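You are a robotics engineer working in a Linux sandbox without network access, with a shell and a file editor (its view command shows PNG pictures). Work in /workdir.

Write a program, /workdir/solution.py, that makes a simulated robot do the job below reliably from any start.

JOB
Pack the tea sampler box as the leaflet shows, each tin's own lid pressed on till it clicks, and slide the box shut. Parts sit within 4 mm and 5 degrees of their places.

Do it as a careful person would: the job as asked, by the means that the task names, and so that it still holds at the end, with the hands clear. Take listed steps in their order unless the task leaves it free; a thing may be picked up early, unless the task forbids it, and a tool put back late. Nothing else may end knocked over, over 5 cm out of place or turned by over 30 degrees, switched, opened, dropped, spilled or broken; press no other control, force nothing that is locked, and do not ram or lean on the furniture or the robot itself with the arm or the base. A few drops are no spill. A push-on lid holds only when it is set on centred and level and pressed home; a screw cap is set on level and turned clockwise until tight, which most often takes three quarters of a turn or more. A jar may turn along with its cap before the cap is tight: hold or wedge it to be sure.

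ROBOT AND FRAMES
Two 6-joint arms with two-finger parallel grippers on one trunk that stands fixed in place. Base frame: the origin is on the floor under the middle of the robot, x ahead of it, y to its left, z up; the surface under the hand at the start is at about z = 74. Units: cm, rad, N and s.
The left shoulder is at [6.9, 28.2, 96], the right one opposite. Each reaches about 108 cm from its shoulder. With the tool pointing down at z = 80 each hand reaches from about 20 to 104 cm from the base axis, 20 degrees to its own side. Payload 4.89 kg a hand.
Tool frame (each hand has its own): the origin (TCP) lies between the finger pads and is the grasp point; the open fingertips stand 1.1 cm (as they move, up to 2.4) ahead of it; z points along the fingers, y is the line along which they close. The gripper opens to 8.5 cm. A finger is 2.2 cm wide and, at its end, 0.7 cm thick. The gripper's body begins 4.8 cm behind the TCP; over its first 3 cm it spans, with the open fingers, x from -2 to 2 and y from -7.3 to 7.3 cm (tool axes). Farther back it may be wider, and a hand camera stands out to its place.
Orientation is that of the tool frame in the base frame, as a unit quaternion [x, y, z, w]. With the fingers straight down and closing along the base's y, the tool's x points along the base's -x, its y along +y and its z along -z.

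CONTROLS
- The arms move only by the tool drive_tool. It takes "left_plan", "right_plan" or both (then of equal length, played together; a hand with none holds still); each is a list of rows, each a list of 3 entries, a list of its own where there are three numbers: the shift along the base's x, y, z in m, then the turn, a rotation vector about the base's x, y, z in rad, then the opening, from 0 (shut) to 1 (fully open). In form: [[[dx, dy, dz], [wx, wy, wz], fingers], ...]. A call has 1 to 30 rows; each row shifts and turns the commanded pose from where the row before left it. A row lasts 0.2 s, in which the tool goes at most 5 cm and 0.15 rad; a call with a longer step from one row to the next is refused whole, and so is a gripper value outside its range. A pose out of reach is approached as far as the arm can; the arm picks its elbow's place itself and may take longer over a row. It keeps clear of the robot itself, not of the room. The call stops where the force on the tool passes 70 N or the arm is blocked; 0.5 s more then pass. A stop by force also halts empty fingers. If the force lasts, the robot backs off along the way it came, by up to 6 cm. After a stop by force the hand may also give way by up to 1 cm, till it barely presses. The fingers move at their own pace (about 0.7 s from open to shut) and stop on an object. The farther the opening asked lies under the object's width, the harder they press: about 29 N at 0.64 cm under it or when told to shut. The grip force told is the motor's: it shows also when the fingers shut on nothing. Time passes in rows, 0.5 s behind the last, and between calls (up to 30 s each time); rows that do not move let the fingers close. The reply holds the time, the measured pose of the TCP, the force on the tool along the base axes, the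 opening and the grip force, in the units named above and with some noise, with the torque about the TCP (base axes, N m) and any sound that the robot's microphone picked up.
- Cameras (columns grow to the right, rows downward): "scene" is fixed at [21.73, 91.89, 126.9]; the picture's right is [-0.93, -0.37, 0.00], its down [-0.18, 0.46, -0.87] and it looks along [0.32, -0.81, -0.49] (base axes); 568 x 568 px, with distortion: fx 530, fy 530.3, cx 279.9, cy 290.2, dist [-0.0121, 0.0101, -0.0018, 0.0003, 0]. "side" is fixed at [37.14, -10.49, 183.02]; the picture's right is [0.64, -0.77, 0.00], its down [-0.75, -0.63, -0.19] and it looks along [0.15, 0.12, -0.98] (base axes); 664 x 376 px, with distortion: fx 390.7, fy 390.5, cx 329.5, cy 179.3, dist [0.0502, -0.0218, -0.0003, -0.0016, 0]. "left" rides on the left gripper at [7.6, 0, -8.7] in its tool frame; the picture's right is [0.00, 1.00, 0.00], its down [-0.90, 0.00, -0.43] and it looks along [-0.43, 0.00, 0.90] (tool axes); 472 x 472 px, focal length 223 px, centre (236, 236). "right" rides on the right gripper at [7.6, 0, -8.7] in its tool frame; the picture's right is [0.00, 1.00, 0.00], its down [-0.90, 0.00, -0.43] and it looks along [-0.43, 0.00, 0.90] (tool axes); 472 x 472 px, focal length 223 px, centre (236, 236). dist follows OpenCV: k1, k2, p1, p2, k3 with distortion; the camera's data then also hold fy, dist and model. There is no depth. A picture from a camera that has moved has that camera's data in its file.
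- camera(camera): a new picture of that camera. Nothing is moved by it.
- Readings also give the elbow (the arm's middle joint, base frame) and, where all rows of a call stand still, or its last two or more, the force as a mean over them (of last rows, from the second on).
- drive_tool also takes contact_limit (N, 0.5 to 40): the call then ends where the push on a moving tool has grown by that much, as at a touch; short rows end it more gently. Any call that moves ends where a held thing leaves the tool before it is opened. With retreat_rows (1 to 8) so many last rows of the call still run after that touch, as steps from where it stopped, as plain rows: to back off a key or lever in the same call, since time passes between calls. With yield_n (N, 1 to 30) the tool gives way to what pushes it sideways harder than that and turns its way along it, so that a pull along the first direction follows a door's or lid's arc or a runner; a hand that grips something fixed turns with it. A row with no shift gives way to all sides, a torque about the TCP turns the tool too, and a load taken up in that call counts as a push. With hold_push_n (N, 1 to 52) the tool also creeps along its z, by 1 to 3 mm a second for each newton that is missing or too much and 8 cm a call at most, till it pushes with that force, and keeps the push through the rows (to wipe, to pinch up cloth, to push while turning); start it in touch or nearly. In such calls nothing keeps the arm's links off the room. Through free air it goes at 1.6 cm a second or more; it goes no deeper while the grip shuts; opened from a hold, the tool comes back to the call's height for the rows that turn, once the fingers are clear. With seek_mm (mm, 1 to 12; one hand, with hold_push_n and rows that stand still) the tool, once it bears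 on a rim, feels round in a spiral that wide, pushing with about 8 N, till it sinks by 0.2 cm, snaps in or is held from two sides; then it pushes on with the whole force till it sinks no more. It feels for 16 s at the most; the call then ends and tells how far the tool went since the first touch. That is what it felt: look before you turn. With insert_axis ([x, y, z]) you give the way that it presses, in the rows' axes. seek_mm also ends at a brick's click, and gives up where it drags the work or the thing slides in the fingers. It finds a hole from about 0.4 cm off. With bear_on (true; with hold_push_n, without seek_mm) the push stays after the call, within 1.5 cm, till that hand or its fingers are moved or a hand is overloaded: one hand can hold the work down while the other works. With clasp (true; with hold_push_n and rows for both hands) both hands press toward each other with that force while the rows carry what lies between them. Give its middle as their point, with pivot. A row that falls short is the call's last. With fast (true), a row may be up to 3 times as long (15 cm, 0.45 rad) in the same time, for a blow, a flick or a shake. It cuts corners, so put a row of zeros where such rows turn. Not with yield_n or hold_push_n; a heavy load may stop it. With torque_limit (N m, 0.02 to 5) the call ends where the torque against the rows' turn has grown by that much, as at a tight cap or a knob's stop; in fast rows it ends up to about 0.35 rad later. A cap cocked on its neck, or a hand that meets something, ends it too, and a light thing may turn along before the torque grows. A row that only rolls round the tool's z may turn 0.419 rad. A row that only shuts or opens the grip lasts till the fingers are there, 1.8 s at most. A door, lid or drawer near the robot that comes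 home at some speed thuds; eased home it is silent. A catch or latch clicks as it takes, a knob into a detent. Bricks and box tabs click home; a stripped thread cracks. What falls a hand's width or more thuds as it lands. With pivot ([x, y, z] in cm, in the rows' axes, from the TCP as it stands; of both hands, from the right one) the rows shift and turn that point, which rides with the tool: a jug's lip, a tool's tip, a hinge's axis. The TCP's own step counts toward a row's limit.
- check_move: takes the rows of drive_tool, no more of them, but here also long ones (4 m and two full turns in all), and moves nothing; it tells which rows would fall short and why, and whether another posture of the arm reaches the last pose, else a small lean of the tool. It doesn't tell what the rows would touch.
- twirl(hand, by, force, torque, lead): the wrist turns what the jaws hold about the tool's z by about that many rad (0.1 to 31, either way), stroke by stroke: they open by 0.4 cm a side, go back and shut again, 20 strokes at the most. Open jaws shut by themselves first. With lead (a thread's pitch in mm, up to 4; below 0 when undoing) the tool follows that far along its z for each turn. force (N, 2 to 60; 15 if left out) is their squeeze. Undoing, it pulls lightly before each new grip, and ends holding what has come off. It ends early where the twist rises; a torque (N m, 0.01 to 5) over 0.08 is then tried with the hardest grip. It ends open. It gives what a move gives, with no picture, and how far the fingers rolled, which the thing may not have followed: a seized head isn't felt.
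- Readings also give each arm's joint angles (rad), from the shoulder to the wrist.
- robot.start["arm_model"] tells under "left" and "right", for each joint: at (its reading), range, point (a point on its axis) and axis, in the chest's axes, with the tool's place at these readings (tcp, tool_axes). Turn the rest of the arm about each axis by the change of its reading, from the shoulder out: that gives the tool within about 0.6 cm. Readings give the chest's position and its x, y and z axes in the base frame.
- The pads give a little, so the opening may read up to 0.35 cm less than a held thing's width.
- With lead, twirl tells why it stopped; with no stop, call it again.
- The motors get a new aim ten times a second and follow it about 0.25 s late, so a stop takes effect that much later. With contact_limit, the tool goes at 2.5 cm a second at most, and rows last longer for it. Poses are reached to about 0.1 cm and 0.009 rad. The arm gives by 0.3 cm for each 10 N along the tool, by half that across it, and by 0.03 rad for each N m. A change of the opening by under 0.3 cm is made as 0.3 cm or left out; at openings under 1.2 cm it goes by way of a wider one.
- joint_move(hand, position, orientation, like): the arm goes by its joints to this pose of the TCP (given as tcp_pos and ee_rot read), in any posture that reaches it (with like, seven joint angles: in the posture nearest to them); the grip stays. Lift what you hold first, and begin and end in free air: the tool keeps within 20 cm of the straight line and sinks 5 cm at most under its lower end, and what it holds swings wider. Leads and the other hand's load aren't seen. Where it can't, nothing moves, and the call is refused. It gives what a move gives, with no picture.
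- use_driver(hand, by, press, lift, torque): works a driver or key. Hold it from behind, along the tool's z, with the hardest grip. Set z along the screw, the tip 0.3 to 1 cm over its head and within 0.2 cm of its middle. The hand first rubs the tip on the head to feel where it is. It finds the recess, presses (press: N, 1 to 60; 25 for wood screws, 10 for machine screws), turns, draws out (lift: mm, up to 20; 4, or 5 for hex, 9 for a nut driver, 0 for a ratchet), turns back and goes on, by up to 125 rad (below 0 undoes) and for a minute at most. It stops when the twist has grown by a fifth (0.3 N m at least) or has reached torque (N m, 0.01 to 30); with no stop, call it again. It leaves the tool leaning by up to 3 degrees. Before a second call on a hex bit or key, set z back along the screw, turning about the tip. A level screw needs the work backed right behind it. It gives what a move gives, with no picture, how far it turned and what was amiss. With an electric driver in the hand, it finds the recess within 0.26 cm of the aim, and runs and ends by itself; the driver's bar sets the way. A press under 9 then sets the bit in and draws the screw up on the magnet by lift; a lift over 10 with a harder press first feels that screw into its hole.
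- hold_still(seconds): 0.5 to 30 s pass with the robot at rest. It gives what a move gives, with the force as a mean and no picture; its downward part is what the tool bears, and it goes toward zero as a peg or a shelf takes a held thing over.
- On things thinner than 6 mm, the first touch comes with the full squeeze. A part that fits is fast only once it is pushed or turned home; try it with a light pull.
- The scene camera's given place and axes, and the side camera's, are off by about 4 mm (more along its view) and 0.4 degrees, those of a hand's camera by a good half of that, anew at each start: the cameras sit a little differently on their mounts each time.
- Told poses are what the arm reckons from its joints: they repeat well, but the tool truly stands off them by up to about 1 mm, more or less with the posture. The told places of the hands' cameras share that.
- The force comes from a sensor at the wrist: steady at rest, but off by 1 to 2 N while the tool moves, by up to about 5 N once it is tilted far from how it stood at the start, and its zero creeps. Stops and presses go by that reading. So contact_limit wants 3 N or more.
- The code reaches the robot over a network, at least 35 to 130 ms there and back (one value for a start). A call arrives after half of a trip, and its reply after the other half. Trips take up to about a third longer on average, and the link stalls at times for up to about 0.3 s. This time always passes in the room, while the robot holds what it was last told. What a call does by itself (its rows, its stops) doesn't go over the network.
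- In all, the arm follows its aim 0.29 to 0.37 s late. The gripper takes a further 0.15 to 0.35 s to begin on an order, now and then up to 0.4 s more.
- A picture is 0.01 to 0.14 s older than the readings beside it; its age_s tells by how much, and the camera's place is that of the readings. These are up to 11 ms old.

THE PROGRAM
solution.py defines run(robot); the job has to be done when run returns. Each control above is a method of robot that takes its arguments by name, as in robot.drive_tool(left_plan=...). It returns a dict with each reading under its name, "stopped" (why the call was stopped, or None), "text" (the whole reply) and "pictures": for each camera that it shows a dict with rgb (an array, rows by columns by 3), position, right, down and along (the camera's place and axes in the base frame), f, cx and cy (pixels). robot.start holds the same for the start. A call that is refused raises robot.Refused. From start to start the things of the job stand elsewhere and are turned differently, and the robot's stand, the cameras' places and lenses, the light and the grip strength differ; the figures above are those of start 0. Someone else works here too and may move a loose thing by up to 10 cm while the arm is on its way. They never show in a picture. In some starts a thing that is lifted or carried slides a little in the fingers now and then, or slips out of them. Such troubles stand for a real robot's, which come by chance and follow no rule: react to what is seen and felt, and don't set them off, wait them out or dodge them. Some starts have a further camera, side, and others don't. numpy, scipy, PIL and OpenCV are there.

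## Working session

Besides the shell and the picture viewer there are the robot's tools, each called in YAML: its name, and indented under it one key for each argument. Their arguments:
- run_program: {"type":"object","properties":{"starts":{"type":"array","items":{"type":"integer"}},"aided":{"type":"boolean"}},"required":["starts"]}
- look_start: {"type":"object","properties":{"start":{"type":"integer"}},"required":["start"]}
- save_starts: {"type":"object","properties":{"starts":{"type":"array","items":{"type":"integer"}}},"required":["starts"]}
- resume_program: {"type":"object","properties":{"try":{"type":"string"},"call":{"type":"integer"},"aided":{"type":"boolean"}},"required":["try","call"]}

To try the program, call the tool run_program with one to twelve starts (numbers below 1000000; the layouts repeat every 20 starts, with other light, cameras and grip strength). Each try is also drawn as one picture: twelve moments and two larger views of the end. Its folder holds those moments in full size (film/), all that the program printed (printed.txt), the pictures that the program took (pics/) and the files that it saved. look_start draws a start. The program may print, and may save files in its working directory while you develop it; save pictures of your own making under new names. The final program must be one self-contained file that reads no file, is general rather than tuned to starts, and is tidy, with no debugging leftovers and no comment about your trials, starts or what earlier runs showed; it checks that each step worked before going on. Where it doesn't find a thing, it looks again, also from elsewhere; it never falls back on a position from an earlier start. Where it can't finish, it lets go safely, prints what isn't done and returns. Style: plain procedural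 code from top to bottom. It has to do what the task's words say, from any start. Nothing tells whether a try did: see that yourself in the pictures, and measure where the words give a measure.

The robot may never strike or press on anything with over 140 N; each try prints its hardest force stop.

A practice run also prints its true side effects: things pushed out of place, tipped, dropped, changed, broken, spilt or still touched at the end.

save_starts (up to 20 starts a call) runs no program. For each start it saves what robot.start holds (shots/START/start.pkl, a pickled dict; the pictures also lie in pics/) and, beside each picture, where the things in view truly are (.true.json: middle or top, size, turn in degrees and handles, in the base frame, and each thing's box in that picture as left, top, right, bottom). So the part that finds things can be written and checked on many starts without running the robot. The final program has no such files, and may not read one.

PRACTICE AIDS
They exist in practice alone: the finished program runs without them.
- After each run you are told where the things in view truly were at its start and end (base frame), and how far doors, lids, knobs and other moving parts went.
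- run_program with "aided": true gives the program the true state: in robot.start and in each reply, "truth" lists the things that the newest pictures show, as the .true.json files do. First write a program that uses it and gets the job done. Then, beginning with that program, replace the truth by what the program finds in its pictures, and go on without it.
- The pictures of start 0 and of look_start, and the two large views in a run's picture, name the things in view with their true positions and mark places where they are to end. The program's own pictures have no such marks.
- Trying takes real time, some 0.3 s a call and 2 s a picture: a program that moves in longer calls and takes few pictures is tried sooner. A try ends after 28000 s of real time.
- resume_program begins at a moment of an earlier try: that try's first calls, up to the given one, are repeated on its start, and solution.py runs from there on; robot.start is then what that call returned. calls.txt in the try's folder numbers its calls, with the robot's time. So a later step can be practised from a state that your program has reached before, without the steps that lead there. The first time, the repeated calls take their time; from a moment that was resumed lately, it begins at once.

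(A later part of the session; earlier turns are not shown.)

```bash
cd /workdir && cat src/c_arm.py
```

```text
# ---------------------------------------------------------------- moving

def tool_pose(job, hand):
    pose = frame(*job.now[hand + "_tcp_pos"])
    pose[:3, :3] = Rotation.from_quat(job.now[hand + "_ee_rot"]).as_matrix()
    return pose


def opening(job, hand):
    return job.now[hand + "_gripper_width"]


def posture(hand, tool):
    """The angle of the arm's last joint, which turns 175 degrees either way, and its leeway between too far and too near."""
    wrist = backed(tool, WRIST_LENGTH)[:3, 3] - np.multiply(SHOULDER, (1, SIDE[hand], 1))
    azimuth = np.arctan2(wrist[1], wrist[0]) + SIDE[hand] * np.arcsin(min(1.0, ARM_OFFSET / np.hypot(*wrist[:2])))
    normal = np.array([-np.sin(azimuth), np.cos(azimuth), 0])
    ahead = unit(np.cross(tool[:3, 2], normal))
    span = np.linalg.norm(np.cross(wrist - WRIST_OFFSET * ahead, normal))
    other = wrist[:2] + (0, SIDE[hand] * (2 * SHOULDER[1] - 6))
    near = min(span - LEAST_SPAN, np.hypot(*wrist[:2]) - LEAST_RADIUS, np.hypot(*other) - LEAST_RADIUS - 7)
    return np.degrees(np.arctan2(-ahead @ tool[:3, 1], -ahead @ tool[:3, 0])), min(ARM_LENGTH - span, 4 * near)


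def wrist_angle(hand, tool):
    return posture(hand, tool)[0]


def within_reach(hand, tool):
    angle, spare = posture(hand, tool)
    return abs(angle) < 171.5 and spare > 1.5


def way(hand, a, b, shares):
    """Poses on the straight way from a to b, turning the way round that the wrist can."""
    yaw, turn = heading(a), wrap(heading(b) - heading(a))
    turn += 360.0 * round((wrist_angle(hand, b) - wrist_angle(hand, a) - turn) / 360.0)
    first, last = (np.r_[pose[:3, 3], difference(tool_at(0, 0, 0, heading(pose)), pose)[1]] for pose in (a, b))
    return [nudge(first + share * (last - first)) @ tool_at(0, 0, 0, yaw + share * turn) for share in shares]


def difference(a, b):
    """The shift (cm) and the turn (rad) from pose a to pose b, along the base's axes."""
    return b[:3, 3] - a[:3, 3], Rotation.from_matrix(b[:3, :3] @ a[:3, :3].T).as_rotvec()


def stretch(hand, a, b, step):
    """Poses, one a row, from a to b; long ways begin and end slowly."""
    poses = way(hand, a, b, np.linspace(0, 1, 9))
    turn = 8 * max(np.linalg.norm(turn) for _, turn in map(difference, poses, poses[1:]))
    count = max(1, int(np.ceil(max(np.linalg.norm(b[:3, 3] - a[:3, 3]) / step, turn / 0.14))))
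    speeds = [0.5] + [1.0] * (count - 1) + [0.5] if count > 2 and step > 1 else [1.0] * count
    return way(hand, a, b, np.cumsum(speeds) / sum(speeds))


def route(job, hand, goals, step):
    poses = [job.aim[hand]]
    for goal in goals:
        if not np.allclose(goal, poses[-1]):
            poses += stretch(hand, poses[-1], goal, step)
    return poses[1:] or poses


def play(job, hand, poses, **options):
    """Drives a hand through the poses. Returns why it stopped, or None."""
    for first in range(0, len(poses), 30):
        chain = [job.aim[hand]] + poses[first:first + 30]
        rows = [[(shift / 100).tolist(), turn.tolist(), job.fingers[hand] / FULL_OPENING]
                for shift, turn in map(difference, chain, chain[1:])]
        job.now = job.robot.drive_tool(**{hand + "_plan": rows}, **options)
        stopped = job.now["stopped"]
        job.clicked |= "snap" in str(job.now.get("heard"))
        job.aim[hand] = halted_aim(chain, tool_pose(job, hand)) if stopped else chain[-1]
        grip = job.grips[hand]
        if grip and ("left the tool" in str(stopped) or opening(job, hand) < max(grip.width - 0.5, 0.4 * grip.width)):
            job.aim[hand] = tool_pose(job, hand)
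            job.grips[hand], job.loose[grip.name] = None, job.aim[hand] @ grip.pose
            raise Trouble(f"the {grip.name} slipped out of the fingers")
        if "left the tool" in str(stopped):
            ahead = first + int(np.argmin([np.linalg.norm(twist(job.aim[hand], pose)) for pose in chain[1:]]))
            return play(job, hand, route(job, hand, [poses[ahead]], 1.5) + poses[ahead + 1:], **options)
        if stopped:
            return stopped
    return None


def halted_aim(poses, reached):
    """Where on its rows the commanded pose was left by a stop."""
    fine = [a @ nudge(share * twist(a, b)) for a, b in zip(poses, poses[1:]) for share in np.linspace(0, 1, 21)]
    gaps = [np.linalg.norm(np.concatenate(difference(pose, reached)) * [1, 1, 1, 5, 5, 5]) for pose in fine]
    return fine[int(np.argmin(gaps))] if min(gaps) < 0.3 else reached


def move(job, hand, *goals, step=4.0):
    """Through free air; the hand has to arrive."""
    for _ in range(3):
        stopped = play(job, hand, route(job, hand, goals, step))
        if stopped:
            raise Trouble(f"the {hand} hand was stopped: {stopped}")
        shift, turn = difference(tool_pose(job, hand), goals[-1])
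        if np.linalg.norm(shift) < 0.3 and np.linalg.norm(turn) < 0.02:
            return
        rest(job, hand)
        job.aim[hand], goals = tool_pose(job, hand), goals[-1:]
    raise Trouble(f"the {hand} hand cannot reach its goal")


def rest(job, hand):
    play(job, hand, [job.aim[hand]])


def settle(job, hand, goal, within=0.04):
    """Ends a move in free air by taking out what the joints' dead band leaves."""
    move(job, hand, goal, step=2.0)
    for _ in range(4):
        shift = goal[:3, 3] - tool_pose(job, hand)[:3, 3]
        if np.linalg.norm(shift[:2]) < within:
            break
        play(job, hand, [frame(*(0.6 * shift)) @ job.aim[hand]])
        job.aim[hand] = frame(*(-0.3 * shift)) @ job.aim[hand]


def feel(job, hand, *goals, limit=4.0, step=0.4):
    """Moves gently until it touches something. Returns how far it then is from the last goal, else zero."""
    if play(job, hand, route(job, hand, goals, step), contact_limit=limit):
        return float(np.linalg.norm(tool_pose(job, hand)[:3, 3] - goals[-1][:3, 3]))
    return 0.0


def set_fingers(job, hand, width):
    job.fingers[hand] = float(np.clip(width, 0.0, FULL_OPENING))
    play(job, hand, [job.aim[hand]] * 3)
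    return opening(job, hand)


def let_go(job, hand, more=0.5):
    """Opens the fingers a little and draws back along them."""
    grip, job.grips[hand] = job.grips[hand], None
    if grip:
        job.loose[grip.name] = tool_pose(job, hand) @ grip.pose
    set_fingers(job, hand, opening(job, hand) + more)
    play(job, hand, route(job, hand, [backed(job.aim[hand], 5.0)], 1.5))


def things(job, but=None):
    """The poses and shapes of all that is known to be on the table."""
    found = [(job.box, FILLED_BOX), (job.rack, RACK), (job.leaflet, LEAFLET_ROOM)]
    found += [(pose, PARTS[name].seen) for name, pose in job.loose.items() if name != but]
    found += [(job.box @ pose, PARTS[name].seen) for name, pose in job.packed.items() if name != but]
    return [(pose, thing) for pose, thing in found if pose is not None]


def gaps(points, others, enough=3.0):
    """Each point's distance, up to enough, from the things; below zero inside one."""
    least = np.full(len(points), enough)
    for pose, thing in others:
        low, high = thing.blocks[:, 0::2], thing.blocks[:, 1::2]
        local = (points - pose[:3, 3]) @ pose[:3, :3]
        near = ((local > low.min(0) - enough) & (local < high.max(0) + enough)).all(1)
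        outside = np.maximum(low - local[near, None], local[near, None] - high)
        distances = np.linalg.norm(np.maximum(outside, 0), axis=2) + np.minimum(outside.max(2), 0)
        least[near] = np.minimum(least[near], distances.min(1))
    return least


def gap(points, others, enough=3.0):
    return gaps(points, others, enough).min()


def leaflet_gap(job, points):
    return gap(points, [] if job.leaflet is None else [(job.leaflet, LEAFLET_ROOM)])


def inland(job, points):
    """How far points lie within the outline of all that stood on the table at first, where there is surely table."""
    return -(points[:, :2] @ job.ground[:, :2].T + job.ground[:, 2]).max(1)


def bulk(job, hand):
    """Points of the hand and of what it holds, in the tool's frame."""
    grip, points = job.grips[hand], hand_shape(job.fingers[hand]).edges[::3, :3]
    return np.vstack([points, apply(grip.pose, corners_of(PARTS[grip.name].seen))]) if grip else points


def detour(job, grip, start, end):
    """A corner for the way from start to end that keeps the carried part from passing over the box and other parts."""
    offset = apply(grip.pose, PARTS[grip.name].middle)
    first, last = apply(start, offset), apply(end, offset)
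    others = np.array([pose[:2, 3] for pose in job.loose.values() if pose is not None] + [(0, 0)])

    def cost(corner):
        points = np.vstack([np.linspace(first, corner, 20), np.linspace(corner, last, 20)])
        over_parts = np.linalg.norm(points[:, None, :2] - others, axis=2).min(1) < 5.0
        over_walls = (np.abs(apply(inverse(job.box), points)[:, :2]) < (14.0, 8.7)).all(1)
        weights = 1 + 3 * over_parts + 6 * over_walls + 3 * np.maximum(0.0, 6.0 - inland(job, points))
        blocked = leaflet_gap(job, points - (0, 0, 3)) < 3.0
        return weights[1:] @ np.linalg.norm(np.diff(points, axis=0), axis=1) + 1000 * blocked

    corners = [(first + last) / 2] + [last + point for radius in (7, 11, 16) for point in circle(radius, 0, 24)[:, :3]]
    corner = min(corners, key=cost)
    before, after = np.linalg.norm(corner - first), np.linalg.norm(last - corner)
    pose = way(grip.hand, start, end, [before / (before + after + 1e-6)])[0]
    return frame(*(corner - apply(pose, offset))[:2]) @ pose


def travel(job, hand, goal):
    """Up, across above the things on the table and clear of the leaflet, and down."""
    points, grip = bulk(job, hand), job.grips[hand]
    for height in job.table[hand] + (CLEAR_HEIGHT if grip else CLEAR_HEIGHT + 3) + np.arange(0, 24, 3):
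        start, end = (raised(pose, max(0.0, height - apply(pose, points)[:, 2].min())) for pose in (job.aim[hand], goal))
        goals = [start, detour(job, grip, start, end), end] if grip else [start, end]
        swept = np.vstack([apply(pose, points) for a, b in zip(goals, goals[1:]) for pose in way(hand, a, b, np.linspace(0, 1, 9))])
        sag = max(0.0, height - 0.3 - swept[:, 2].min())
        if leaflet_gap(job, swept + (0, 0, sag)) > 1.3:
            break
    move(job, hand, *[raised(pose, sag) for pose in goals], goal, step=3.0 if grip else 4.5)


def park(job, hand, busy=np.eye(4)):
    """Takes a hand out of the way; further ahead if the other one will be busy near its usual place."""
    usual, further = (tool_at(x, SIDE[hand] * y, job.table[hand] + 32.0) for x, y in ((36, 48), (70, 54)))
    goal = usual if apart(usual, busy) > 30 else further
    if apart(job.aim[hand], goal) > 1:
        travel(job, hand, goal)


def take_on(job, hand, place):
    """Gives the work at a place to this hand."""
    park(job, OTHER[hand], place)
    job.worker = hand
    return hand


def hand_cost(job, hand, place):
    """Favours the hand on that side of the table and the one that is at work already."""
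    return max(0.0, -SIDE[hand] * place[1, 3] - 6) / 12 + 0.4 * (hand != job.worker)


def hand_for(job, place):
    return take_on(job, "left" if place[1, 3] > 0 else "right", place)
```

```bash
cd /workdir && cat src/f_grip.py
```

```text
# ---------------------------------------------------------------- picking up

def strain(hand, tool):
    """Grows as the wrist and the arm come near to their limits and as the tool leans."""
    angle, spare = posture(hand, tool)
    return max(0.0, abs(angle) - 145) / 10 + abs(angle) / 2000 + max(0.0, 10 - spare) / 4 + tilt_of(tool @ DOWN) / 100


def tried_before(job, hand, tool):
    """Grows with each grasp that this hand has missed at that place, the more the more alike it was."""
    steps = [twist(missed, tool) for missed in job.misses[hand]]
    return sum(0.5 + (np.linalg.norm(step[3:]) < 0.4) for step in steps if np.linalg.norm(step[:3]) < 3.0)


def ease_of(job, hand, name, tool, width, clearance):
    """How easily the hand takes a part of this width at this pose, and the opening to come with. None if it can't."""
    others, own = things(job, name), [(job.loose[name], PARTS[name].seen)]
    shut = apply(tool, hand_shape(width).edges[:, :3])
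    if (tilt_of(tool @ DOWN) > 50 or not within_reach(hand, tool) or shut[:, 2].min() < job.table[hand] + 0.03
            or gap(shut, others, 0.1) < clearance):
        return None
    choices, trouble = [], strain(hand, tool) + tried_before(job, hand, tool)
    for wide in (width + 1.5, width + 1.0, width + 0.5):
        points = apply(tool, hand_shape(wide).edges[:, :3])
        room, play_room = gap(points - 0.3 * tool[:3, 2], others, 1.5), gap(points, own, 1.0)
        if play_room > 0.1 and room > clearance:
            choices.append((min(room, play_room) + 0.3 * room - trouble, wide))
        if room > play_room > 0.5:
            break
    return max(choices, default=None)


def best_seat(job, hand, name, hold):
    """The seat that is easiest to reach with this hold, and what it costs."""
    def cost(seat):
        tool = job.box @ seat @ hold
        room = leaflet_gap(job, apply(tool, hand_shape(FULL_OPENING).edges[::3, :3]))
        return strain(hand, tool) + max(0.0, 1.5 - room) + 100 * (not within_reach(hand, tool))

    seat = min(PARTS[name].seats, key=cost)
    return seat, cost(seat) + 2.0 * (hold[2, 3] - PARTS[name].holds[0][2, 3])


def choose_hold(job, name, clearance):
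    """The easiest way to take a part so that it can be put in: the hand, the part's spin, the hold and the opening."""
    part, choices = PARTS[name], []
    place = job.box @ frame(30.0) if part.kind == "lid" else job.loose[name]
    for hand, hold in product(HANDS, part.holds):
        cost = best_seat(job, hand, name, hold)[1] + hand_cost(job, hand, place)
        for spin in part.spins if cost < 100 else ():
            tool = job.loose[name] @ frame(yaw=spin) @ hold
            ease = ease_of(job, hand, name, tool, part.width, clearance)
            if ease and tried_before(job, hand, tool) < 2.0:
                choices.append((ease[0] - cost, hand, frame(yaw=spin), hold, ease[1]))
    return max(choices, key=itemgetter(0))[1:] if choices else None


def spot(job, hand, name, level):
    """Measures a part that stands at this level, close to where it was seen last."""
    view, part, pose = take(job, hand), PARTS[name], job.loose[name]
    pose = frame(*pose[:2, 3], job.table[hand] + level, yaw_of(pose))
    offsets = [frame(x, y) for x, y in ((0.4, 0), (-0.4, 0), (0, 0.4), (0, -0.4))] + [frame(yaw=180)] * (part.kind == "long")
    pose, support = fit_widely(job, [view], part.seen, pose, [0.5, 0.5, 0, 0, 0, 0.05 * (name not in COLOURS)], offsets,
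                               [(job.box, FILLED_BOX)])
    if support < 0.6:
        raise Trouble(f"the {name} is not where it was")
    turned = abs(wrap(yaw_of(pose) - yaw_of(job.loose[name]))) > 90
    job.loose[name] = pose
    return turned


def grasp(job, hand, name, hold, width):
    """Closes the fingers on a part, coming in along them. The pads centre it and turn it flat against themselves."""
    goal = job.loose[name] @ hold
    job.misses[hand].append(goal)
    if not feel(job, hand, backed(goal, 2.0), limit=6.0, step=0.5):
        settle(job, hand, backed(goal, 2.0), 0.08)
        feel(job, hand, goal, limit=5.0)
    x, _, z, _, pitch, _ = twist(tool_pose(job, hand), goal)
    if np.hypot(x, z) < 0.3:
        wide, found = job.fingers[hand], set_fingers(job, hand, width - 0.8)
        if abs(found - width + 0.05) < 0.3 and found > 0.4 * width:
            del job.loose[name], job.misses[hand][-1]
            job.grips[hand] = SimpleNamespace(name=name, hand=hand, width=found, pose=nudge([x, 0, z, 0, pitch, 0]) @ inverse(hold))
            return job.grips[hand]
        set_fingers(job, hand, wide)
    play(job, hand, route(job, hand, [backed(goal, 5.0)], 1.5))
    raise Trouble(f"the fingers missed the {name}")


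def fetch(job, name):
    """Takes a part. Returns the grip if it can be put in from that, else None."""
    for clearance in CLEARANCES:
        if choice := choose_hold(job, name, clearance):
            return fetch_upright(job, name, *choice)
        ways = {hand: pinches for hand in HANDS if (pinches := pinches_on(job, hand, name, clearance))}
        ease = max((pinches[0][0] for pinches in ways.values()), default=-9.0)
        if ease < 0 and clearance == CLEARANCES[0] and (plan := plan_drag(job, name, ease + 0.5)):
            return drag(job, name, *plan)
        if ways:
            return fetch_askew(job, name, ways)
    raise Trouble(f"the fingers cannot get at the {name}")


def plan_drag(job, name, least):
    """How to drag a part to where it can be taken with more than this ease: the hand, the tool's pose and the shift."""
    pose, others, hand_points = job.loose[name], things(job, name), hand_shape(0.0).edges[:, :3]
    hand, points = "left" if pose[1, 3] > 0 else "right", apply(pose, PARTS[name].whole.edges[:, :3])
    tools = [tool_at(*apply(pose, PARTS[name].middle)[:2], points[:, 2].max() + tip_length(0), yaw) for yaw in range(0, 360, 30)]
    points, plans = points + (0, 0, 0.25), []
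    for direction in circle(1, 0, 12)[:, :3] if job.drags.count(name) < 3 else ():
        rooms = [gap(points + distance * direction, others) for distance in np.arange(0, 5, 0.25)]
        free = 0.25 * np.argmax(np.r_[rooms, -9] < min(rooms[0], 0.0) - 0.05) - 0.25
        for shift in (frame(*(share * free * direction)) for share in (0.5, 0.9) if free > 0.4):
            job.loose[name] = shift @ pose
            for ease, *_ in pinches_on(job, hand, name, CLEARANCES[0])[:1]:
                for tool in tools:
                    room = min(gap(apply(end, hand_points), others, 0.5) for end in (tool, shift @ tool))
                    if ease > least and room > 0.05 and within_reach(hand, tool):
                        plans.append((ease + room - strain(hand, tool), hand, tool, shift))
    job.loose[name] = pose
    return max(plans, key=itemgetter(0))[1:] if plans else None


def drag(job, name, hand, tool, shift):
    """Presses on a part with the shut fingers and drags it along."""
    job.fingers[take_on(job, hand, tool)] = 0.0
    job.drags.append(name)
    travel(job, hand, backed(tool, 6.0))
    if feel(job, hand, backed(tool, -3.0)):
        play(job, hand, [backed(job.aim[hand], -0.2)])
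        feel(job, hand, shift @ job.aim[hand], limit=15.0, step=0.25)
        job.loose[name] = shift @ job.loose[name]
    play(job, hand, route(job, hand, [backed(job.aim[hand], 6.0)], 1.5))
    job.lost.add(name)


def fetch_upright(job, name, hand, spin, hold, wide):
    part, pose = PARTS[name], job.loose[name]
    take_on(job, hand, pose)
    job.loose[name], job.fingers[hand], level = pose @ spin, wide, FLOOR * (name in DIVIDERS)
    travel(job, hand, backed(job.loose[name] @ hold, 6.0))
    if tilt_of(pose) < 4 and abs(pose[2, 3] - job.table[hand] - level) < 0.3 and not over_box(job, pose):
        if spot(job, hand, name, level):
            return fetch(job, name)
    grip = grasp(job, hand, name, hold, part.width)
    if name in DIVIDERS:
        feel(job, hand, backed(job.aim[hand], 1.6), limit=10.0)
    return grip


def pinches_on(job, hand, name, clearance):
    """All ways to take a part as it lies, the easiest first, as their ease, the hold, the width and the opening."""
    pose, found = job.loose[name], []
    for (point, axis, width), sign in product(PARTS[name].pinches, (1, -1)):
        across = sign * pose[:3, :3] @ axis
        if abs(across[2]) < 0.75:
            down, upright = unit(across[2] * across - (0, 0, 1)), frame(*apply(pose, point))
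            upright[:3, :3] = np.c_[np.cross(across, down), across, down]
            for swing, depth in product((0, -20, 20, -40, 40), (0.14, 0.4, 0.9)):
                tool = backed(upright @ frame(pitch=swing), tip_length(width) - depth)
                ease = ease_of(job, hand, name, tool, width, clearance)
                if ease:
                    found.append((ease[0] + depth, inverse(pose) @ tool, width, ease[1]))
    return sorted(found, key=lambda pinch: -pinch[0])


def free_spot(job, name, hands):
    """A place on the table with room around it, in easy reach of these hands."""
    others = [(pose, boxed(thing)) for pose, thing in things(job, name)]
    spots = np.array([(x, y, job.box[2, 3] + 1) for x in range(42, 90, 2) for y in range(-44, 45, 2)])
    spare = np.array([min(posture(hand, tool_at(x, y, z + 15))[1] for hand in hands) for x, y, z in spots])
    room = np.minimum(gaps(spots, others, 11.0), inland(job, spots) + 4)
    return spots[np.argmax(room - np.maximum(0.0, 14 - spare) / 2 - 0.02 * np.abs(spots[:, 1]))]


def meeting_pose(giver, name, pinch, hold, point):
    """Where a part is passed on above a point: both tools lean alike, each from its own side, their cameras high."""
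    across = SIDE[giver] * unit(hold[:3, 2] - pinch[:3, 2])
    up = 0.1 * (pinch[:3, 0] + hold[:3, 0]) - pinch[:3, 2] - hold[:3, 2]
    up, turn = unit(up - (up @ across) * across), np.eye(4)
    turn[:3, :3] = np.cross(across, up), across, up
    lean = max(tilt_of(turn @ tool @ DOWN) for tool in (pinch, hold))
    return frame(*point[:2], point[2] + CLEAR_HEIGHT + 2 + max(0.0, lean - 50) / 3) @ turn @ frame(*-PARTS[name].middle)


def plan_handover(job, giver, name, pinches):
    """The best pinch from which the other hand can take over, with that hand's hold, its spin and the meeting pose."""
    part, taker, point, plans = PARTS[name], OTHER[giver], free_spot(job, name, HANDS), []
    taking = hand_shape(part.width + 1.8)
    holds = [(hold, best_seat(job, taker, name, hold)[1]) for hold in part.holds if hold[2, 3] == part.holds[0][2, 3]]
    for pinch, (hold, cost), spin in product(pinches[:80], holds, part.spins):
        ease, first, width, _ = pinch
        second, giving = frame(yaw=spin) @ hold, hand_shape(width + 1.0)
        if first[:3, 2] @ second[:3, 2] < 0.6:
            room = min(gap(apply(second, taking.edges[::2, :3]), [(first, giving)], 1.5),
                       gap(apply(first, giving.edges[::2, :3]), [(second, taking)], 1.5))
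            if room > 0.3:
                meeting = meeting_pose(giver, name, first, second, point)
                strains = strain(giver, meeting @ first) + strain(taker, meeting @ second)
                plans.append((ease + room - cost - strains, pinch, hold, frame(yaw=spin), meeting))
    return max(plans, key=itemgetter(0))[1:] if plans else None


def fetch_askew(job, name, ways):
    """Takes a part as it lies. If it is turned over, it is passed to the other hand the right way round, and that
    hand's grip is returned; else it is set down where it can be taken better."""
    pose = job.loose[name]
    giver = take_on(job, max(ways, key=lambda hand: ways[hand][0][0] - hand_cost(job, hand, pose)), pose)
    taker, plan = OTHER[giver], tilt_of(pose) > 10 and plan_handover(job, giver, name, ways[giver])
    _, first, width, job.fingers[giver] = plan[0] if plan else ways[giver][0]
    travel(job, giver, backed(pose @ first, 8.0))
    given = grasp(job, giver, name, first, width)
    feel(job, giver, backed(job.aim[giver], 1.5), limit=10.0)
    if not plan:
        free_hands(job)
        return None
    _, hold, spin, meeting = plan
    park(job, taker)
    travel(job, giver, meeting @ inverse(given.pose))
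    job.loose[name], job.fingers[taker] = tool_pose(job, giver) @ given.pose @ spin, PARTS[name].width + 1.8
    travel(job, taker, backed(job.loose[name] @ hold, 8.0))
    grip = grasp(job, taker, name, hold, PARTS[name].width)
    job.grips[giver] = None
    let_go(job, giver, 1.0)
    move(job, giver, backed(job.aim[giver], 6.0))
    take_on(job, taker, meeting)
    return grip


def carry_aside(job, hand):
    """Brings what the hand holds to just above a free place on the table, turned so that it is easy to take again."""
    grip, tool = job.grips[hand], job.aim[hand]
    if tilt_of(tool @ DOWN) > 52:
        tool = tool_at(*tool[:3, 3], heading(tool))
    middle = apply(tool @ grip.pose, PARTS[grip.name].middle)
    place = frame(*free_spot(job, grip.name, [hand])[:2], job.table[hand] - apply(tool, bulk(job, hand))[:, 2].min())

    def cost(goal):
        job.loose[grip.name] = goal @ grip.pose
        room = gap(apply(goal @ grip.pose, PARTS[grip.name].whole.edges[:, :3]), things(job, grip.name), 1.5)
        return strain(hand, goal) + (choose_hold(job, grip.name, CLEARANCES[0]) is None) - 2 * room

    goal = min((place @ frame(yaw=yaw) @ frame(*-middle[:2]) @ tool for yaw in range(0, 360, 30)), key=cost)
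    del job.loose[grip.name]
    travel(job, take_on(job, hand, place), raised(goal, 2.0))


def free_hands(job):
    """Sets down what the hands hold."""
    for hand in HANDS:
        if job.grips[hand]:
            attempt(job, carry_aside, hand)
        if job.grips[hand]:
            feel(job, hand, raised(job.aim[hand], job.table[hand] - apply(job.aim[hand], bulk(job, hand))[:, 2].min()))
            let_go(job, hand, 1.0)
```

```bash
cd /workdir && cat src/g_steps.py src/h_run.py
```

```text
# ---------------------------------------------------------------- putting in

def tool_for(job, grip, x=0.0, y=0.0, height=0.0, yaw=0.0):
    """The tool's pose with the held part above its seat, shifted along the box's axes and turned."""
    return job.box @ frame(x, y, height) @ grip.seat @ frame(yaw=yaw) @ inverse(grip.pose)


def measure_grip(job, grip, view):
    """Notes how the part has slid between the pads, if it has. The fingers hide most of the scoop."""
    thing, believed = PARTS[grip.name].seen, view.tool @ grip.pose
    slides = [inverse(grip.pose) @ frame(x, 0, z, pitch=pitch) @ grip.pose
              for x, z, pitch in product((0, -0.5, 0.5), (0, 0.5), (0, -7, 7))]
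    pose, support = fit(job, [view], thing, believed, [0.3, 0.1, 0.3, 0.01, 0.04, 0.002], (5, 3, 1.5))
    if support < 0.8 and grip.name != "scoop":
        slid, better = fit_widely(job, [view], thing, believed, [0.3, 0.1, 0.3, 0.01, 0.06, 0.002], slides)
        if better < 0.45:
            raise Trouble(f"the {grip.name} is not held as it should be")
        pose = slid if better > support + 0.22 else pose
    x, _, z, _, pitch, _ = twist(believed, pose)
    if abs(x) < 0.3 and abs(z) < 0.33 and abs(pitch) * thing.blocks.max() < 0.4:
        pose = fit(job, [view], thing, believed, [0.2, 0, 0, 0, 0, 0], (4, 2.5, 1.5))[0]
    grip.pose = inverse(view.tool) @ pose


def check_kind(job, grip, view):
    """Makes sure by its colour that the held tin or cap is the one meant."""
    seen = tint(job, [view], view.tool @ grip.pose, TIN_HEIGHT - 0.5 if grip.name.endswith("tin") else CAP_HEIGHT)
    misses = {name: mismatch(name, *seen) for name in (grip.name, *job.loose) if name[-3:] == grip.name[-3:]}
    if seen[1] == 1.0 and misses[grip.name] > min(misses.values()) + 0.5:
        raise Trouble(f"what the hand holds is not the {grip.name}")


def present(job, grip):
    """Carries the held part to above its seat and measures it and the box there. Returns whether the box was there."""
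    grip.seat = best_seat(job, grip.hand, grip.name, inverse(grip.pose))[0]
    travel(job, grip.hand, tool_for(job, grip, height=CLEAR_HEIGHT - grip.seat[2, 3]))
    rest(job, grip.hand)
    view = take(job, grip.hand)
    measure_grip(job, grip, view)
    if grip.name in COLOURS:
        check_kind(job, grip, view)
    return refind_box(job, [view], [(view.tool @ grip.pose, PARTS[grip.name].seen)])


def lower(job, grip, aims, height, slack, limit=5.0):
    """Lowers the part to this height above its seat; where it catches, it tries the next of the aims."""
    hand = grip.hand
    for x, y in aims:
        level = tool_pose(job, hand)[2, 3] - tool_for(job, grip)[2, 3]
        if (x, y) != aims[0]:
            feel(job, hand, tool_for(job, grip, x, y, level + 0.25), step=0.2)
        if feel(job, hand, tool_for(job, grip, x, y, height), limit=limit, step=0.3) <= slack:
            return True
        play(job, hand, [raised(job.aim[hand], 0.25)])
    return False


def spiral(step, x=0.0, y=0.0):
    return [(x, y)] + [(x + a, y + b) for a, b, _ in circle(step, 0, 8)[[0, 4, 2, 6, 1, 5, 3, 7], :3]]


def insert_long_divider(job, grip):
    """Its end passes the box's end wall at a distance, then goes down between the ribs."""
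    hand = grip.hand
    settle(job, hand, tool_for(job, grip, 0.25, 0, 6.0), 0.08)
    if feel(job, hand, tool_for(job, grip, 0.25, 0, 3.4)):
        return False
    settle(job, hand, tool_for(job, grip, 0, 0, 3.3))
    return lower(job, grip, spiral(0.1), -0.3, 1.2, 6.0)


def insert_short_divider(job, grip):
    """It passes between the box's rims askew, then turns square and goes down into its slots."""
    hand = grip.hand
    settle(job, hand, tool_for(job, grip, 0, 0, 6.0, 18), 0.08)
    if feel(job, hand, tool_for(job, grip, 0, 0, 4.0, 18)) or feel(job, hand, tool_for(job, grip, 0, 0, 4.0), limit=6.0):
        return False
    settle(job, hand, tool_for(job, grip, 0, 0, 3.9))
    return lower(job, grip, spiral(0.1), -0.3, 1.2, 6.0)


def lowest(job, grip):
    """How near to its seat a tin or cap can be held before the fingertips meet the dividers."""
    tips = apply(tool_for(job, grip), (0, 0, tip_length(grip.width)))[2] - job.box[2, 3]
    return max(0.05, FLOOR + DIVIDER_HEIGHT + 0.15 - tips)


def insert_tin(job, grip):
    settle(job, grip.hand, tool_for(job, grip, height=RIM - FLOOR + 0.5), 0.08)
    return lower(job, grip, spiral(0.2), lowest(job, grip), 0.8, 4.0)


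def insert_cap(job, grip):
    """It passes the box's rim above the middle of its cell, then goes over the neck of its tin."""
    hand = grip.hand
    x, y = np.clip((job.packed[grip.name[:-3] + "tin"] - grip.seat)[:2, 3], -0.22, 0.22)
    settle(job, hand, tool_for(job, grip, x / 2, y / 2, RIM - CAP_SEAT + 0.4), 0.06)
    if feel(job, hand, tool_for(job, grip, x / 2, y / 2, 1.3), tool_for(job, grip, x, y, 1.15), step=0.3):
        return False
    return lower(job, grip, spiral(0.17, x, y), max(0.4, lowest(job, grip)), 0.15, 4.0)


def insert_scoop(job, grip):
    """It goes down a little off its seat, which leaves the finger beside the divider room to open."""
    settle(job, grip.hand, tool_for(job, grip, 0.14, 0.08, 6.0), 0.06)
    return lower(job, grip, [(0.14, 0.08), (0, 0.08), (0.14, 0.25), (0.14, -0.1)], 0.03, 0.8, 4.0)


def easier_tool(job, hand, tools):
    return min(tools, key=lambda tool: strain(hand, tool) - leaflet_gap(job, apply(tool, bulk(job, hand))))


def look_over(job, hand, name):
    """Measures the part that was just put in, from two sides, and the open tins."""
    part, yaw = PARTS[name], heading(job.aim[hand])
    point = np.r_[apply(job.loose[name], part.middle)[:2], job.table[hand] + 4.5]
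    tools = [viewpoint(point, 19 + 4 * (part.kind == "lid"), yaw + turn, 18) for turn in (0, 80, -80)]
    views = [look(job, hand, tool) for tool in (tools[0], easier_tool(job, hand, tools[1:]))]
    refind_box(job, views, [(job.loose[name], part.seen)])
    seat = min(part.seats, key=lambda seat: abs(twist(job.box @ seat, job.loose[name])[5]))
    covers, along = [(job.box, FILLED_BOX)], 0.3 * (name not in DIVIDERS)
    spread = [along, 0.3, 0.1, 0.01, 0.01, 0.03 * (name not in COLOURS)]
    offsets = [frame(along), frame(-along), frame(y=0.4), frame(y=-0.4), frame(z=0.5)]
    pose, support = fit_widely(job, views, part.seen, job.box @ seat, spread, offsets, covers)
    if support < 0.55:
        raise Trouble(f"the {name} is not seen in its place")
    job.loose[name] = pose
    for tin in job.packed:
        if tin.endswith("tin") and tin[:-3] + "cap" not in (name, *job.packed):
            pose, support = fit(job, views, TIN, job.box @ job.packed[tin], [0.3, 0.3, 0, 0, 0, 0], covers=covers)
            if support > 0.85 and sum(len(edges_in_sight(job, view, TIN, pose, covers)) for view in views) > 50:
                job.packed[tin] = inverse(job.box) @ pose


def in_place(job, name):
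    part, (sideways, height, tilt, yaw) = PARTS[name], TOLERANCES[PARTS[name].kind]
    offsets = [inverse(job.box @ seat) @ job.loose[name] for seat in part.seats]
    return any(np.hypot(*(apply(offset, part.middle) - part.middle)[:2]) < sideways and abs(offset[2, 3]) < height
               and tilt_of(offset) < tilt and abs(yaw_of(offset)) <= yaw for offset in offsets)


def press_cap(job, name):
    """Presses a cap with the shut fingers until it clicks, or lies so low that it must have clicked already."""
    hand = job.worker
    home = tool_at(*job.loose[name][:2, 3], job.table[hand] + CAP_SEAT + CAP_HEIGHT + tip_length(0), heading(job.aim[hand]))
    set_fingers(job, hand, 0.0)
    travel(job, hand, raised(home, 1.6))
    high = feel(job, hand, raised(home, -0.5), step=0.25) - 0.5
    job.clicked = False
    for limit in (35.0, 40.0) if -0.3 < high < 0.65 else ():
        feel(job, hand, raised(home, -1.8), limit=limit, step=0.2)
        if job.clicked:
            break
        play(job, hand, [raised(home, 0.4), raised(home, 0.8)])
        high = feel(job, hand, raised(home, -0.5), step=0.15) - 0.5
    play(job, hand, route(job, hand, [raised(home, 5.0)], 1.5))
    if not job.clicked and not -0.3 < high < 0.07:
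        raise Trouble(f"the {name} does not click on")


# ---------------------------------------------------------------- a tin that has fallen into a cell

def across(job, hand, place):
    """The place, turned so that the tool closes along its x axis and points down."""
    return inverse(place) @ easier_tool(job, hand, [place @ tool_at(0, 0, 0, yaw) for yaw in (90, -90)])


def centre_tin(job, name, offset):
    """Draws a standing tin by its rim to the middle of its cell, with the shut fingertips inside the rim."""
    hand, distance = hand_for(job, job.loose[name]), np.hypot(*offset[:2])
    place = job.box @ frame(*CELLS[name[:-4]], FLOOR + TIN_HEIGHT - 0.35 + tip_length(0), np.degrees(np.arctan2(offset[1], offset[0])))
    tool, job.fingers[hand] = across(job, hand, place), 0.0
    travel(job, hand, place @ frame(distance, 0, 3.0) @ tool)
    if feel(job, hand, place @ frame(distance) @ tool) < 0.2:
        feel(job, hand, place @ frame(-RIM_PLAY) @ tool, limit=6.0, step=0.15)
    move(job, hand, place @ tool, place @ frame(z=4.0) @ tool, step=1.0)
    job.loose[name] = job.box @ PARTS[name].seats[0]
    look_over(job, hand, name)


def lift_lying_tin(job, name, wall):
    """The tin lies with an end towards a wall, whose frame faces inwards. It is pushed up that wall at its other end,
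    so that it falls back far enough for a finger; then it is taken by its ends and laid on the table."""
    hand = hand_for(job, job.loose[name])
    turn = across(job, hand, job.box @ wall)

    def tool(x, z):
        return job.box @ wall @ frame(x, 0, z + tip_length(job.fingers[hand])) @ turn

    job.fingers[hand] = 0.0
    travel(job, hand, tool(6.2, 8.0))
    feel(job, hand, tool(6.2, 4.6))
    feel(job, hand, tool(4.4, 4.6), tool(4.2, 5.1), tool(4.0, 6.1), limit=10.0, step=0.15)
    move(job, hand, tool(5.8, 6.1), tool(5.8, 9.0), step=0.5)
    follow_box(job, hand)
    job.fingers[hand] = 4.4
    travel(job, hand, tool(3.8, 8.0))
    feel(job, hand, tool(3.8, 5.4), tool(3.4, 5.4), limit=8.0, step=0.2)
    short, job.loose[name] = feel(job, hand, tool(3.45, 4.3), limit=6.0, step=0.2), job.box @ wall @ frame(1.35, 0, 2.9, pitch=90)
    job.lost.add(name)
    if short < 0.45 and abs(set_fingers(job, hand, TIN_HEIGHT - 0.8) - TIN_HEIGHT) < 0.3:
        play(job, hand, [frame(*(job.box @ wall)[:3, 0] * -0.15) @ job.aim[hand]])
        job.grips[hand] = SimpleNamespace(name=name, hand=hand, width=opening(job, hand), pose=inverse(job.aim[hand]) @ job.loose.pop(name))
    feel(job, hand, raised(job.aim[hand], 5.0), limit=10.0)
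    free_hands(job)


def mend_tin(job, name):
    """Deals with a tin that the fingers cannot get round in a cell. Returns whether that was the case."""
    pose = inverse(job.box) @ job.loose[name]
    x, y, z = apply(pose, (0, 0, TIN_HEIGHT / 2))
    offset = np.subtract((x, y), CELLS[name[:-4]])
    if not over_box(job, job.loose[name]) or x > SHORT_SEATS[-1] or z > 3.4:
        return False
    if tilt_of(pose) < 10 and np.abs(offset).max() < 1.0:
        centre_tin(job, name, offset)
    elif abs(pose[1, 2]) > 0.8:
        lift_lying_tin(job, name, frame(x, 5.6 * np.sign(y), 0, -90 * np.sign(y)))
    elif abs(pose[0, 2]) > 0.8 and x < SHORT_SEATS[0]:
        lift_lying_tin(job, name, frame(-10.9, y))
    else:
        return False
    return True


# ---------------------------------------------------------------- the sliding lid

def lid_at(box, nose, height=0.0, dip=0.0):
    """The lid's pose with its nose so far along the box and above the ledge, dipping by so many degrees."""
    return box @ frame(nose, 0, LEDGE + height, pitch=-dip) @ frame(LID_HALF)


def insert_lid(job, grip):
    """One hand slides the lid in, nose first; the other watches how it lies and then backs the box."""
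    hand, helper = grip.hand, OTHER[grip.hand]

    def tool(*place):
        return lid_at(job.box, *place) @ inverse(grip.pose)

    travel(job, hand, tool(BOX_END + 1.0, CLEAR_HEIGHT - LEDGE))
    job.fingers[helper], mouth = FULL_OPENING, apply(job.box, (BOX_END, 0, RIM))
    sides = [viewpoint(mouth, 19, yaw_of(job.box) + turn, 25) for turn in (65, -65)]
    views = [look(job, helper, pose) for pose in (easier_tool(job, helper, sides), viewpoint(mouth, 19, yaw_of(job.box), 25))]
    held = tool_pose(job, hand) @ grip.pose
    droops = [frame(11, pitch=pitch, roll=roll) @ frame(-11) for pitch in (0, -2, -4) for roll in (0, -5, 5)]
    lid, support = fit_widely(job, views, SLIDER, held, [0.15, 0.3, 0.3, 0.03, 0.03, 0.01], droops)
    if support < 0.55:
        raise Trouble("the sliding lid is not held as it should be")
    if not refind_box(job, views, [(lid, SLIDER)]):
        follow_box(job, helper)
        park(job, helper)
        return False
    grip.pose = inverse(tool_pose(job, hand)) @ lid

    job.fingers[helper] = 3.0
    stop = easier_tool(job, helper, [job.box @ tool_at(-BOX_END - 1.15, 0, 5.0, yaw) for yaw in (0, 180)])
    back = frame(*(job.box[:3, 0] * -1.2))
    travel(job, helper, raised(back @ stop, 2.0))
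    feel(job, helper, back @ stop, stop, limit=3.0)

    settle(job, hand, tool(BOX_END + 0.6, 0.5, 1.0))
    entered = not (feel(job, hand, tool(11.25, 0.5, 1.0), tool(11.25, -0.1, 1.0), tool(9.5, -0.1, 1.0), limit=8.0, step=0.25)
                   or feel(job, hand, tool(7.0, 0.05), tool(-3.0, 0.05), limit=10.0, step=0.5))
    if entered:
        job.grips[hand] = None
        slack = (set_fingers(job, hand, grip.width + 1.2) - grip.width) / 2
        short = feel(job, hand, tool(LID_SEAT - LID_HALF - slack - 0.9, 0.05), limit=10.0, step=0.4) - 0.9
        job.loose[grip.name] = job.box @ frame(short + LID_SEAT, 0, LEDGE)
        job.box = job.box @ frame(min(short, 0.0))
        play(job, hand, [frame(*(job.box[:3, 0] * slack)) @ job.aim[hand]])
    else:
        level = tool_pose(job, hand)[2, 3] - tool(0.0)[2, 3]
        play(job, hand, route(job, hand, [tool(BOX_END + 1.0, level)], 0.5))
    move(job, helper, back @ job.aim[helper], step=1.0)
    park(job, helper)
    return entered


def turn_for_lid(job):
    """By how much the box has to be turned for a hand to bring the lid to it past the leaflet."""
    def lid_room(turn):
        lid = lid_at(job.box @ frame(yaw=turn), BOX_END + 1.0)
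        tools = [lid @ hold for hand, hold in product(HANDS, PARTS["sliding lid"].holds) if within_reach(hand, lid @ hold)]
        rooms = [leaflet_gap(job, apply(tool, hand_shape(2.0).edges[:, :3])) for tool in tools if tool[0, 3] > WORK_AREA[0] + 4]
        return min(max(rooms, default=0.0), leaflet_gap(job, apply(lid, SLIDER.edges[:, :3])))

    def swing_room(turn):
        others = [(pose, thing) for pose, thing in things(job) if pose is not job.box and not over_box(job, pose)]
        walls = rectangle(-BOX_END, BOX_END, 6.4, 0.2)[:, :3]
        return gap(np.vstack([apply(job.box @ frame(yaw=part), walls) for part in np.linspace(0, turn, 12)]), others)

    if lid_room(0) > 0.6:
        return 0
    turns = [turn for turn in range(-130, 131, 5) if lid_room(turn) > 2.5]
    return min(turns, key=lambda turn: abs(turn) + 100 * max(0.0, 0.7 - swing_room(turn)), default=0)


def make_room_for_lid(job):
    """Where the lid could not get in, drags the box round its middle by the wall at its open end."""
    for _ in range(4):
        turn = turn_for_lid(job)
        if not turn:
            return
        hand, parts = hand_for(job, job.box @ frame(yaw=turn / 2) @ frame(30.0)), np.linspace(0, turn, abs(turn) // 2 + 2)
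        hold = min((tool_at(BOX_END - 0.4, 0, 3.4 + tip_length(0.8), yaw) for yaw in (90, -90)),
                   key=lambda hold: max(strain(hand, job.box @ frame(yaw=part) @ hold) for part in parts))
        job.fingers[hand] = 2.0
        travel(job, hand, raised(job.box @ hold, 3.0))
        if feel(job, hand, job.box @ hold) < 0.5 and set_fingers(job, hand, 0.0) > 0.4:
            play(job, hand, [job.box @ frame(yaw=part) @ hold for part in parts], contact_limit=25.0)
            job.box = job.box @ frame(yaw=wrap(heading(job.aim[hand]) - heading(job.box @ hold)))
        let_go(job, hand, 1.2)
        follow_box(job, hand)


# ---------------------------------------------------------------- the job

INSERTS = {"long": insert_long_divider, "short": insert_short_divider, "tin": insert_tin, "cap": insert_cap,
           "scoop": insert_scoop, "lid": insert_lid}


def put_in(job, grip):
    kind = PARTS[grip.name].kind
    for _ in range(4):
        if kind != "lid" and not present(job, grip):
            follow_box(job, grip.hand)
        elif INSERTS[kind](job, grip):
            let_go(job, grip.hand, RELEASES[kind])
            look_over(job, grip.hand, grip.name)
            return
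    raise Trouble(f"the {grip.name} does not go in")


def pack(job, name):
    """Brings one part to its seat. If it slips, is moved or ends up askew, it is looked for and taken again."""
    for _ in range(12):
        if name in job.lost:
            relocate(job, name)
        try:
            if in_place(job, name):
                if PARTS[name].kind == "cap":
                    press_cap(job, name)
                job.packed[name] = inverse(job.box) @ job.loose.pop(name)
                return
            if not (PARTS[name].kind == "tin" and mend_tin(job, name)) and (grip := fetch(job, name)):
                put_in(job, grip)
        except Trouble as trouble:
            print(f"Trying again: {trouble}.")
            job.lost.add(name)
            attempt(job, free_hands)
    raise Trouble(f"cannot pack the {name}")


def attempt(job, step, *details):
    """Does a step whose failure must not end the job."""
    try:
        step(job, *details)
    except (Trouble, job.robot.Refused) as trouble:
        print(f"Going on although {trouble}.")


def begin(robot):
    job = SimpleNamespace(robot=robot, now=robot.start, clicked=False, box=None, rack=None, leaflet=None, ground=None, grey={},
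                          table=dict.fromkeys(HANDS, 74.0), fingers=dict.fromkeys(HANDS, FULL_OPENING),
                          grips=dict.fromkeys(HANDS), worker=HANDS[1], misses={hand: [] for hand in HANDS}, drags=[],
                          loose=dict.fromkeys(ORDER), lost=set(ORDER), packed={})
    job.aim = {hand: tool_pose(job, hand) for hand in HANDS}
    job.told_mount = {hand: inverse(job.aim[hand]) @ camera_pose(robot.start["pictures"][hand]) for hand in HANDS}
    job.mount = dict(job.told_mount)
    return job


def run(robot):
    job = begin(robot)
    try:
        survey(job, [0.0, -6.0, 5.0])
        mark_out_table(job)
        for hand in HANDS:
            calibrate(job, hand)
        for name in ORDER:
            if name in (ORDER[0], ORDER[-1]):
                make_room_for_lid(job)
            pack(job, name)
    except Exception as trouble:
        print(f"Giving up: {trouble}.")
        attempt(job, free_hands)
    for hand in HANDS:
        attempt(job, park, hand)
    missing = [name for name in ORDER if name not in job.packed]
    print("Not packed: " + ", ".join(missing) + "." if missing else "The box is packed and shut.")
```

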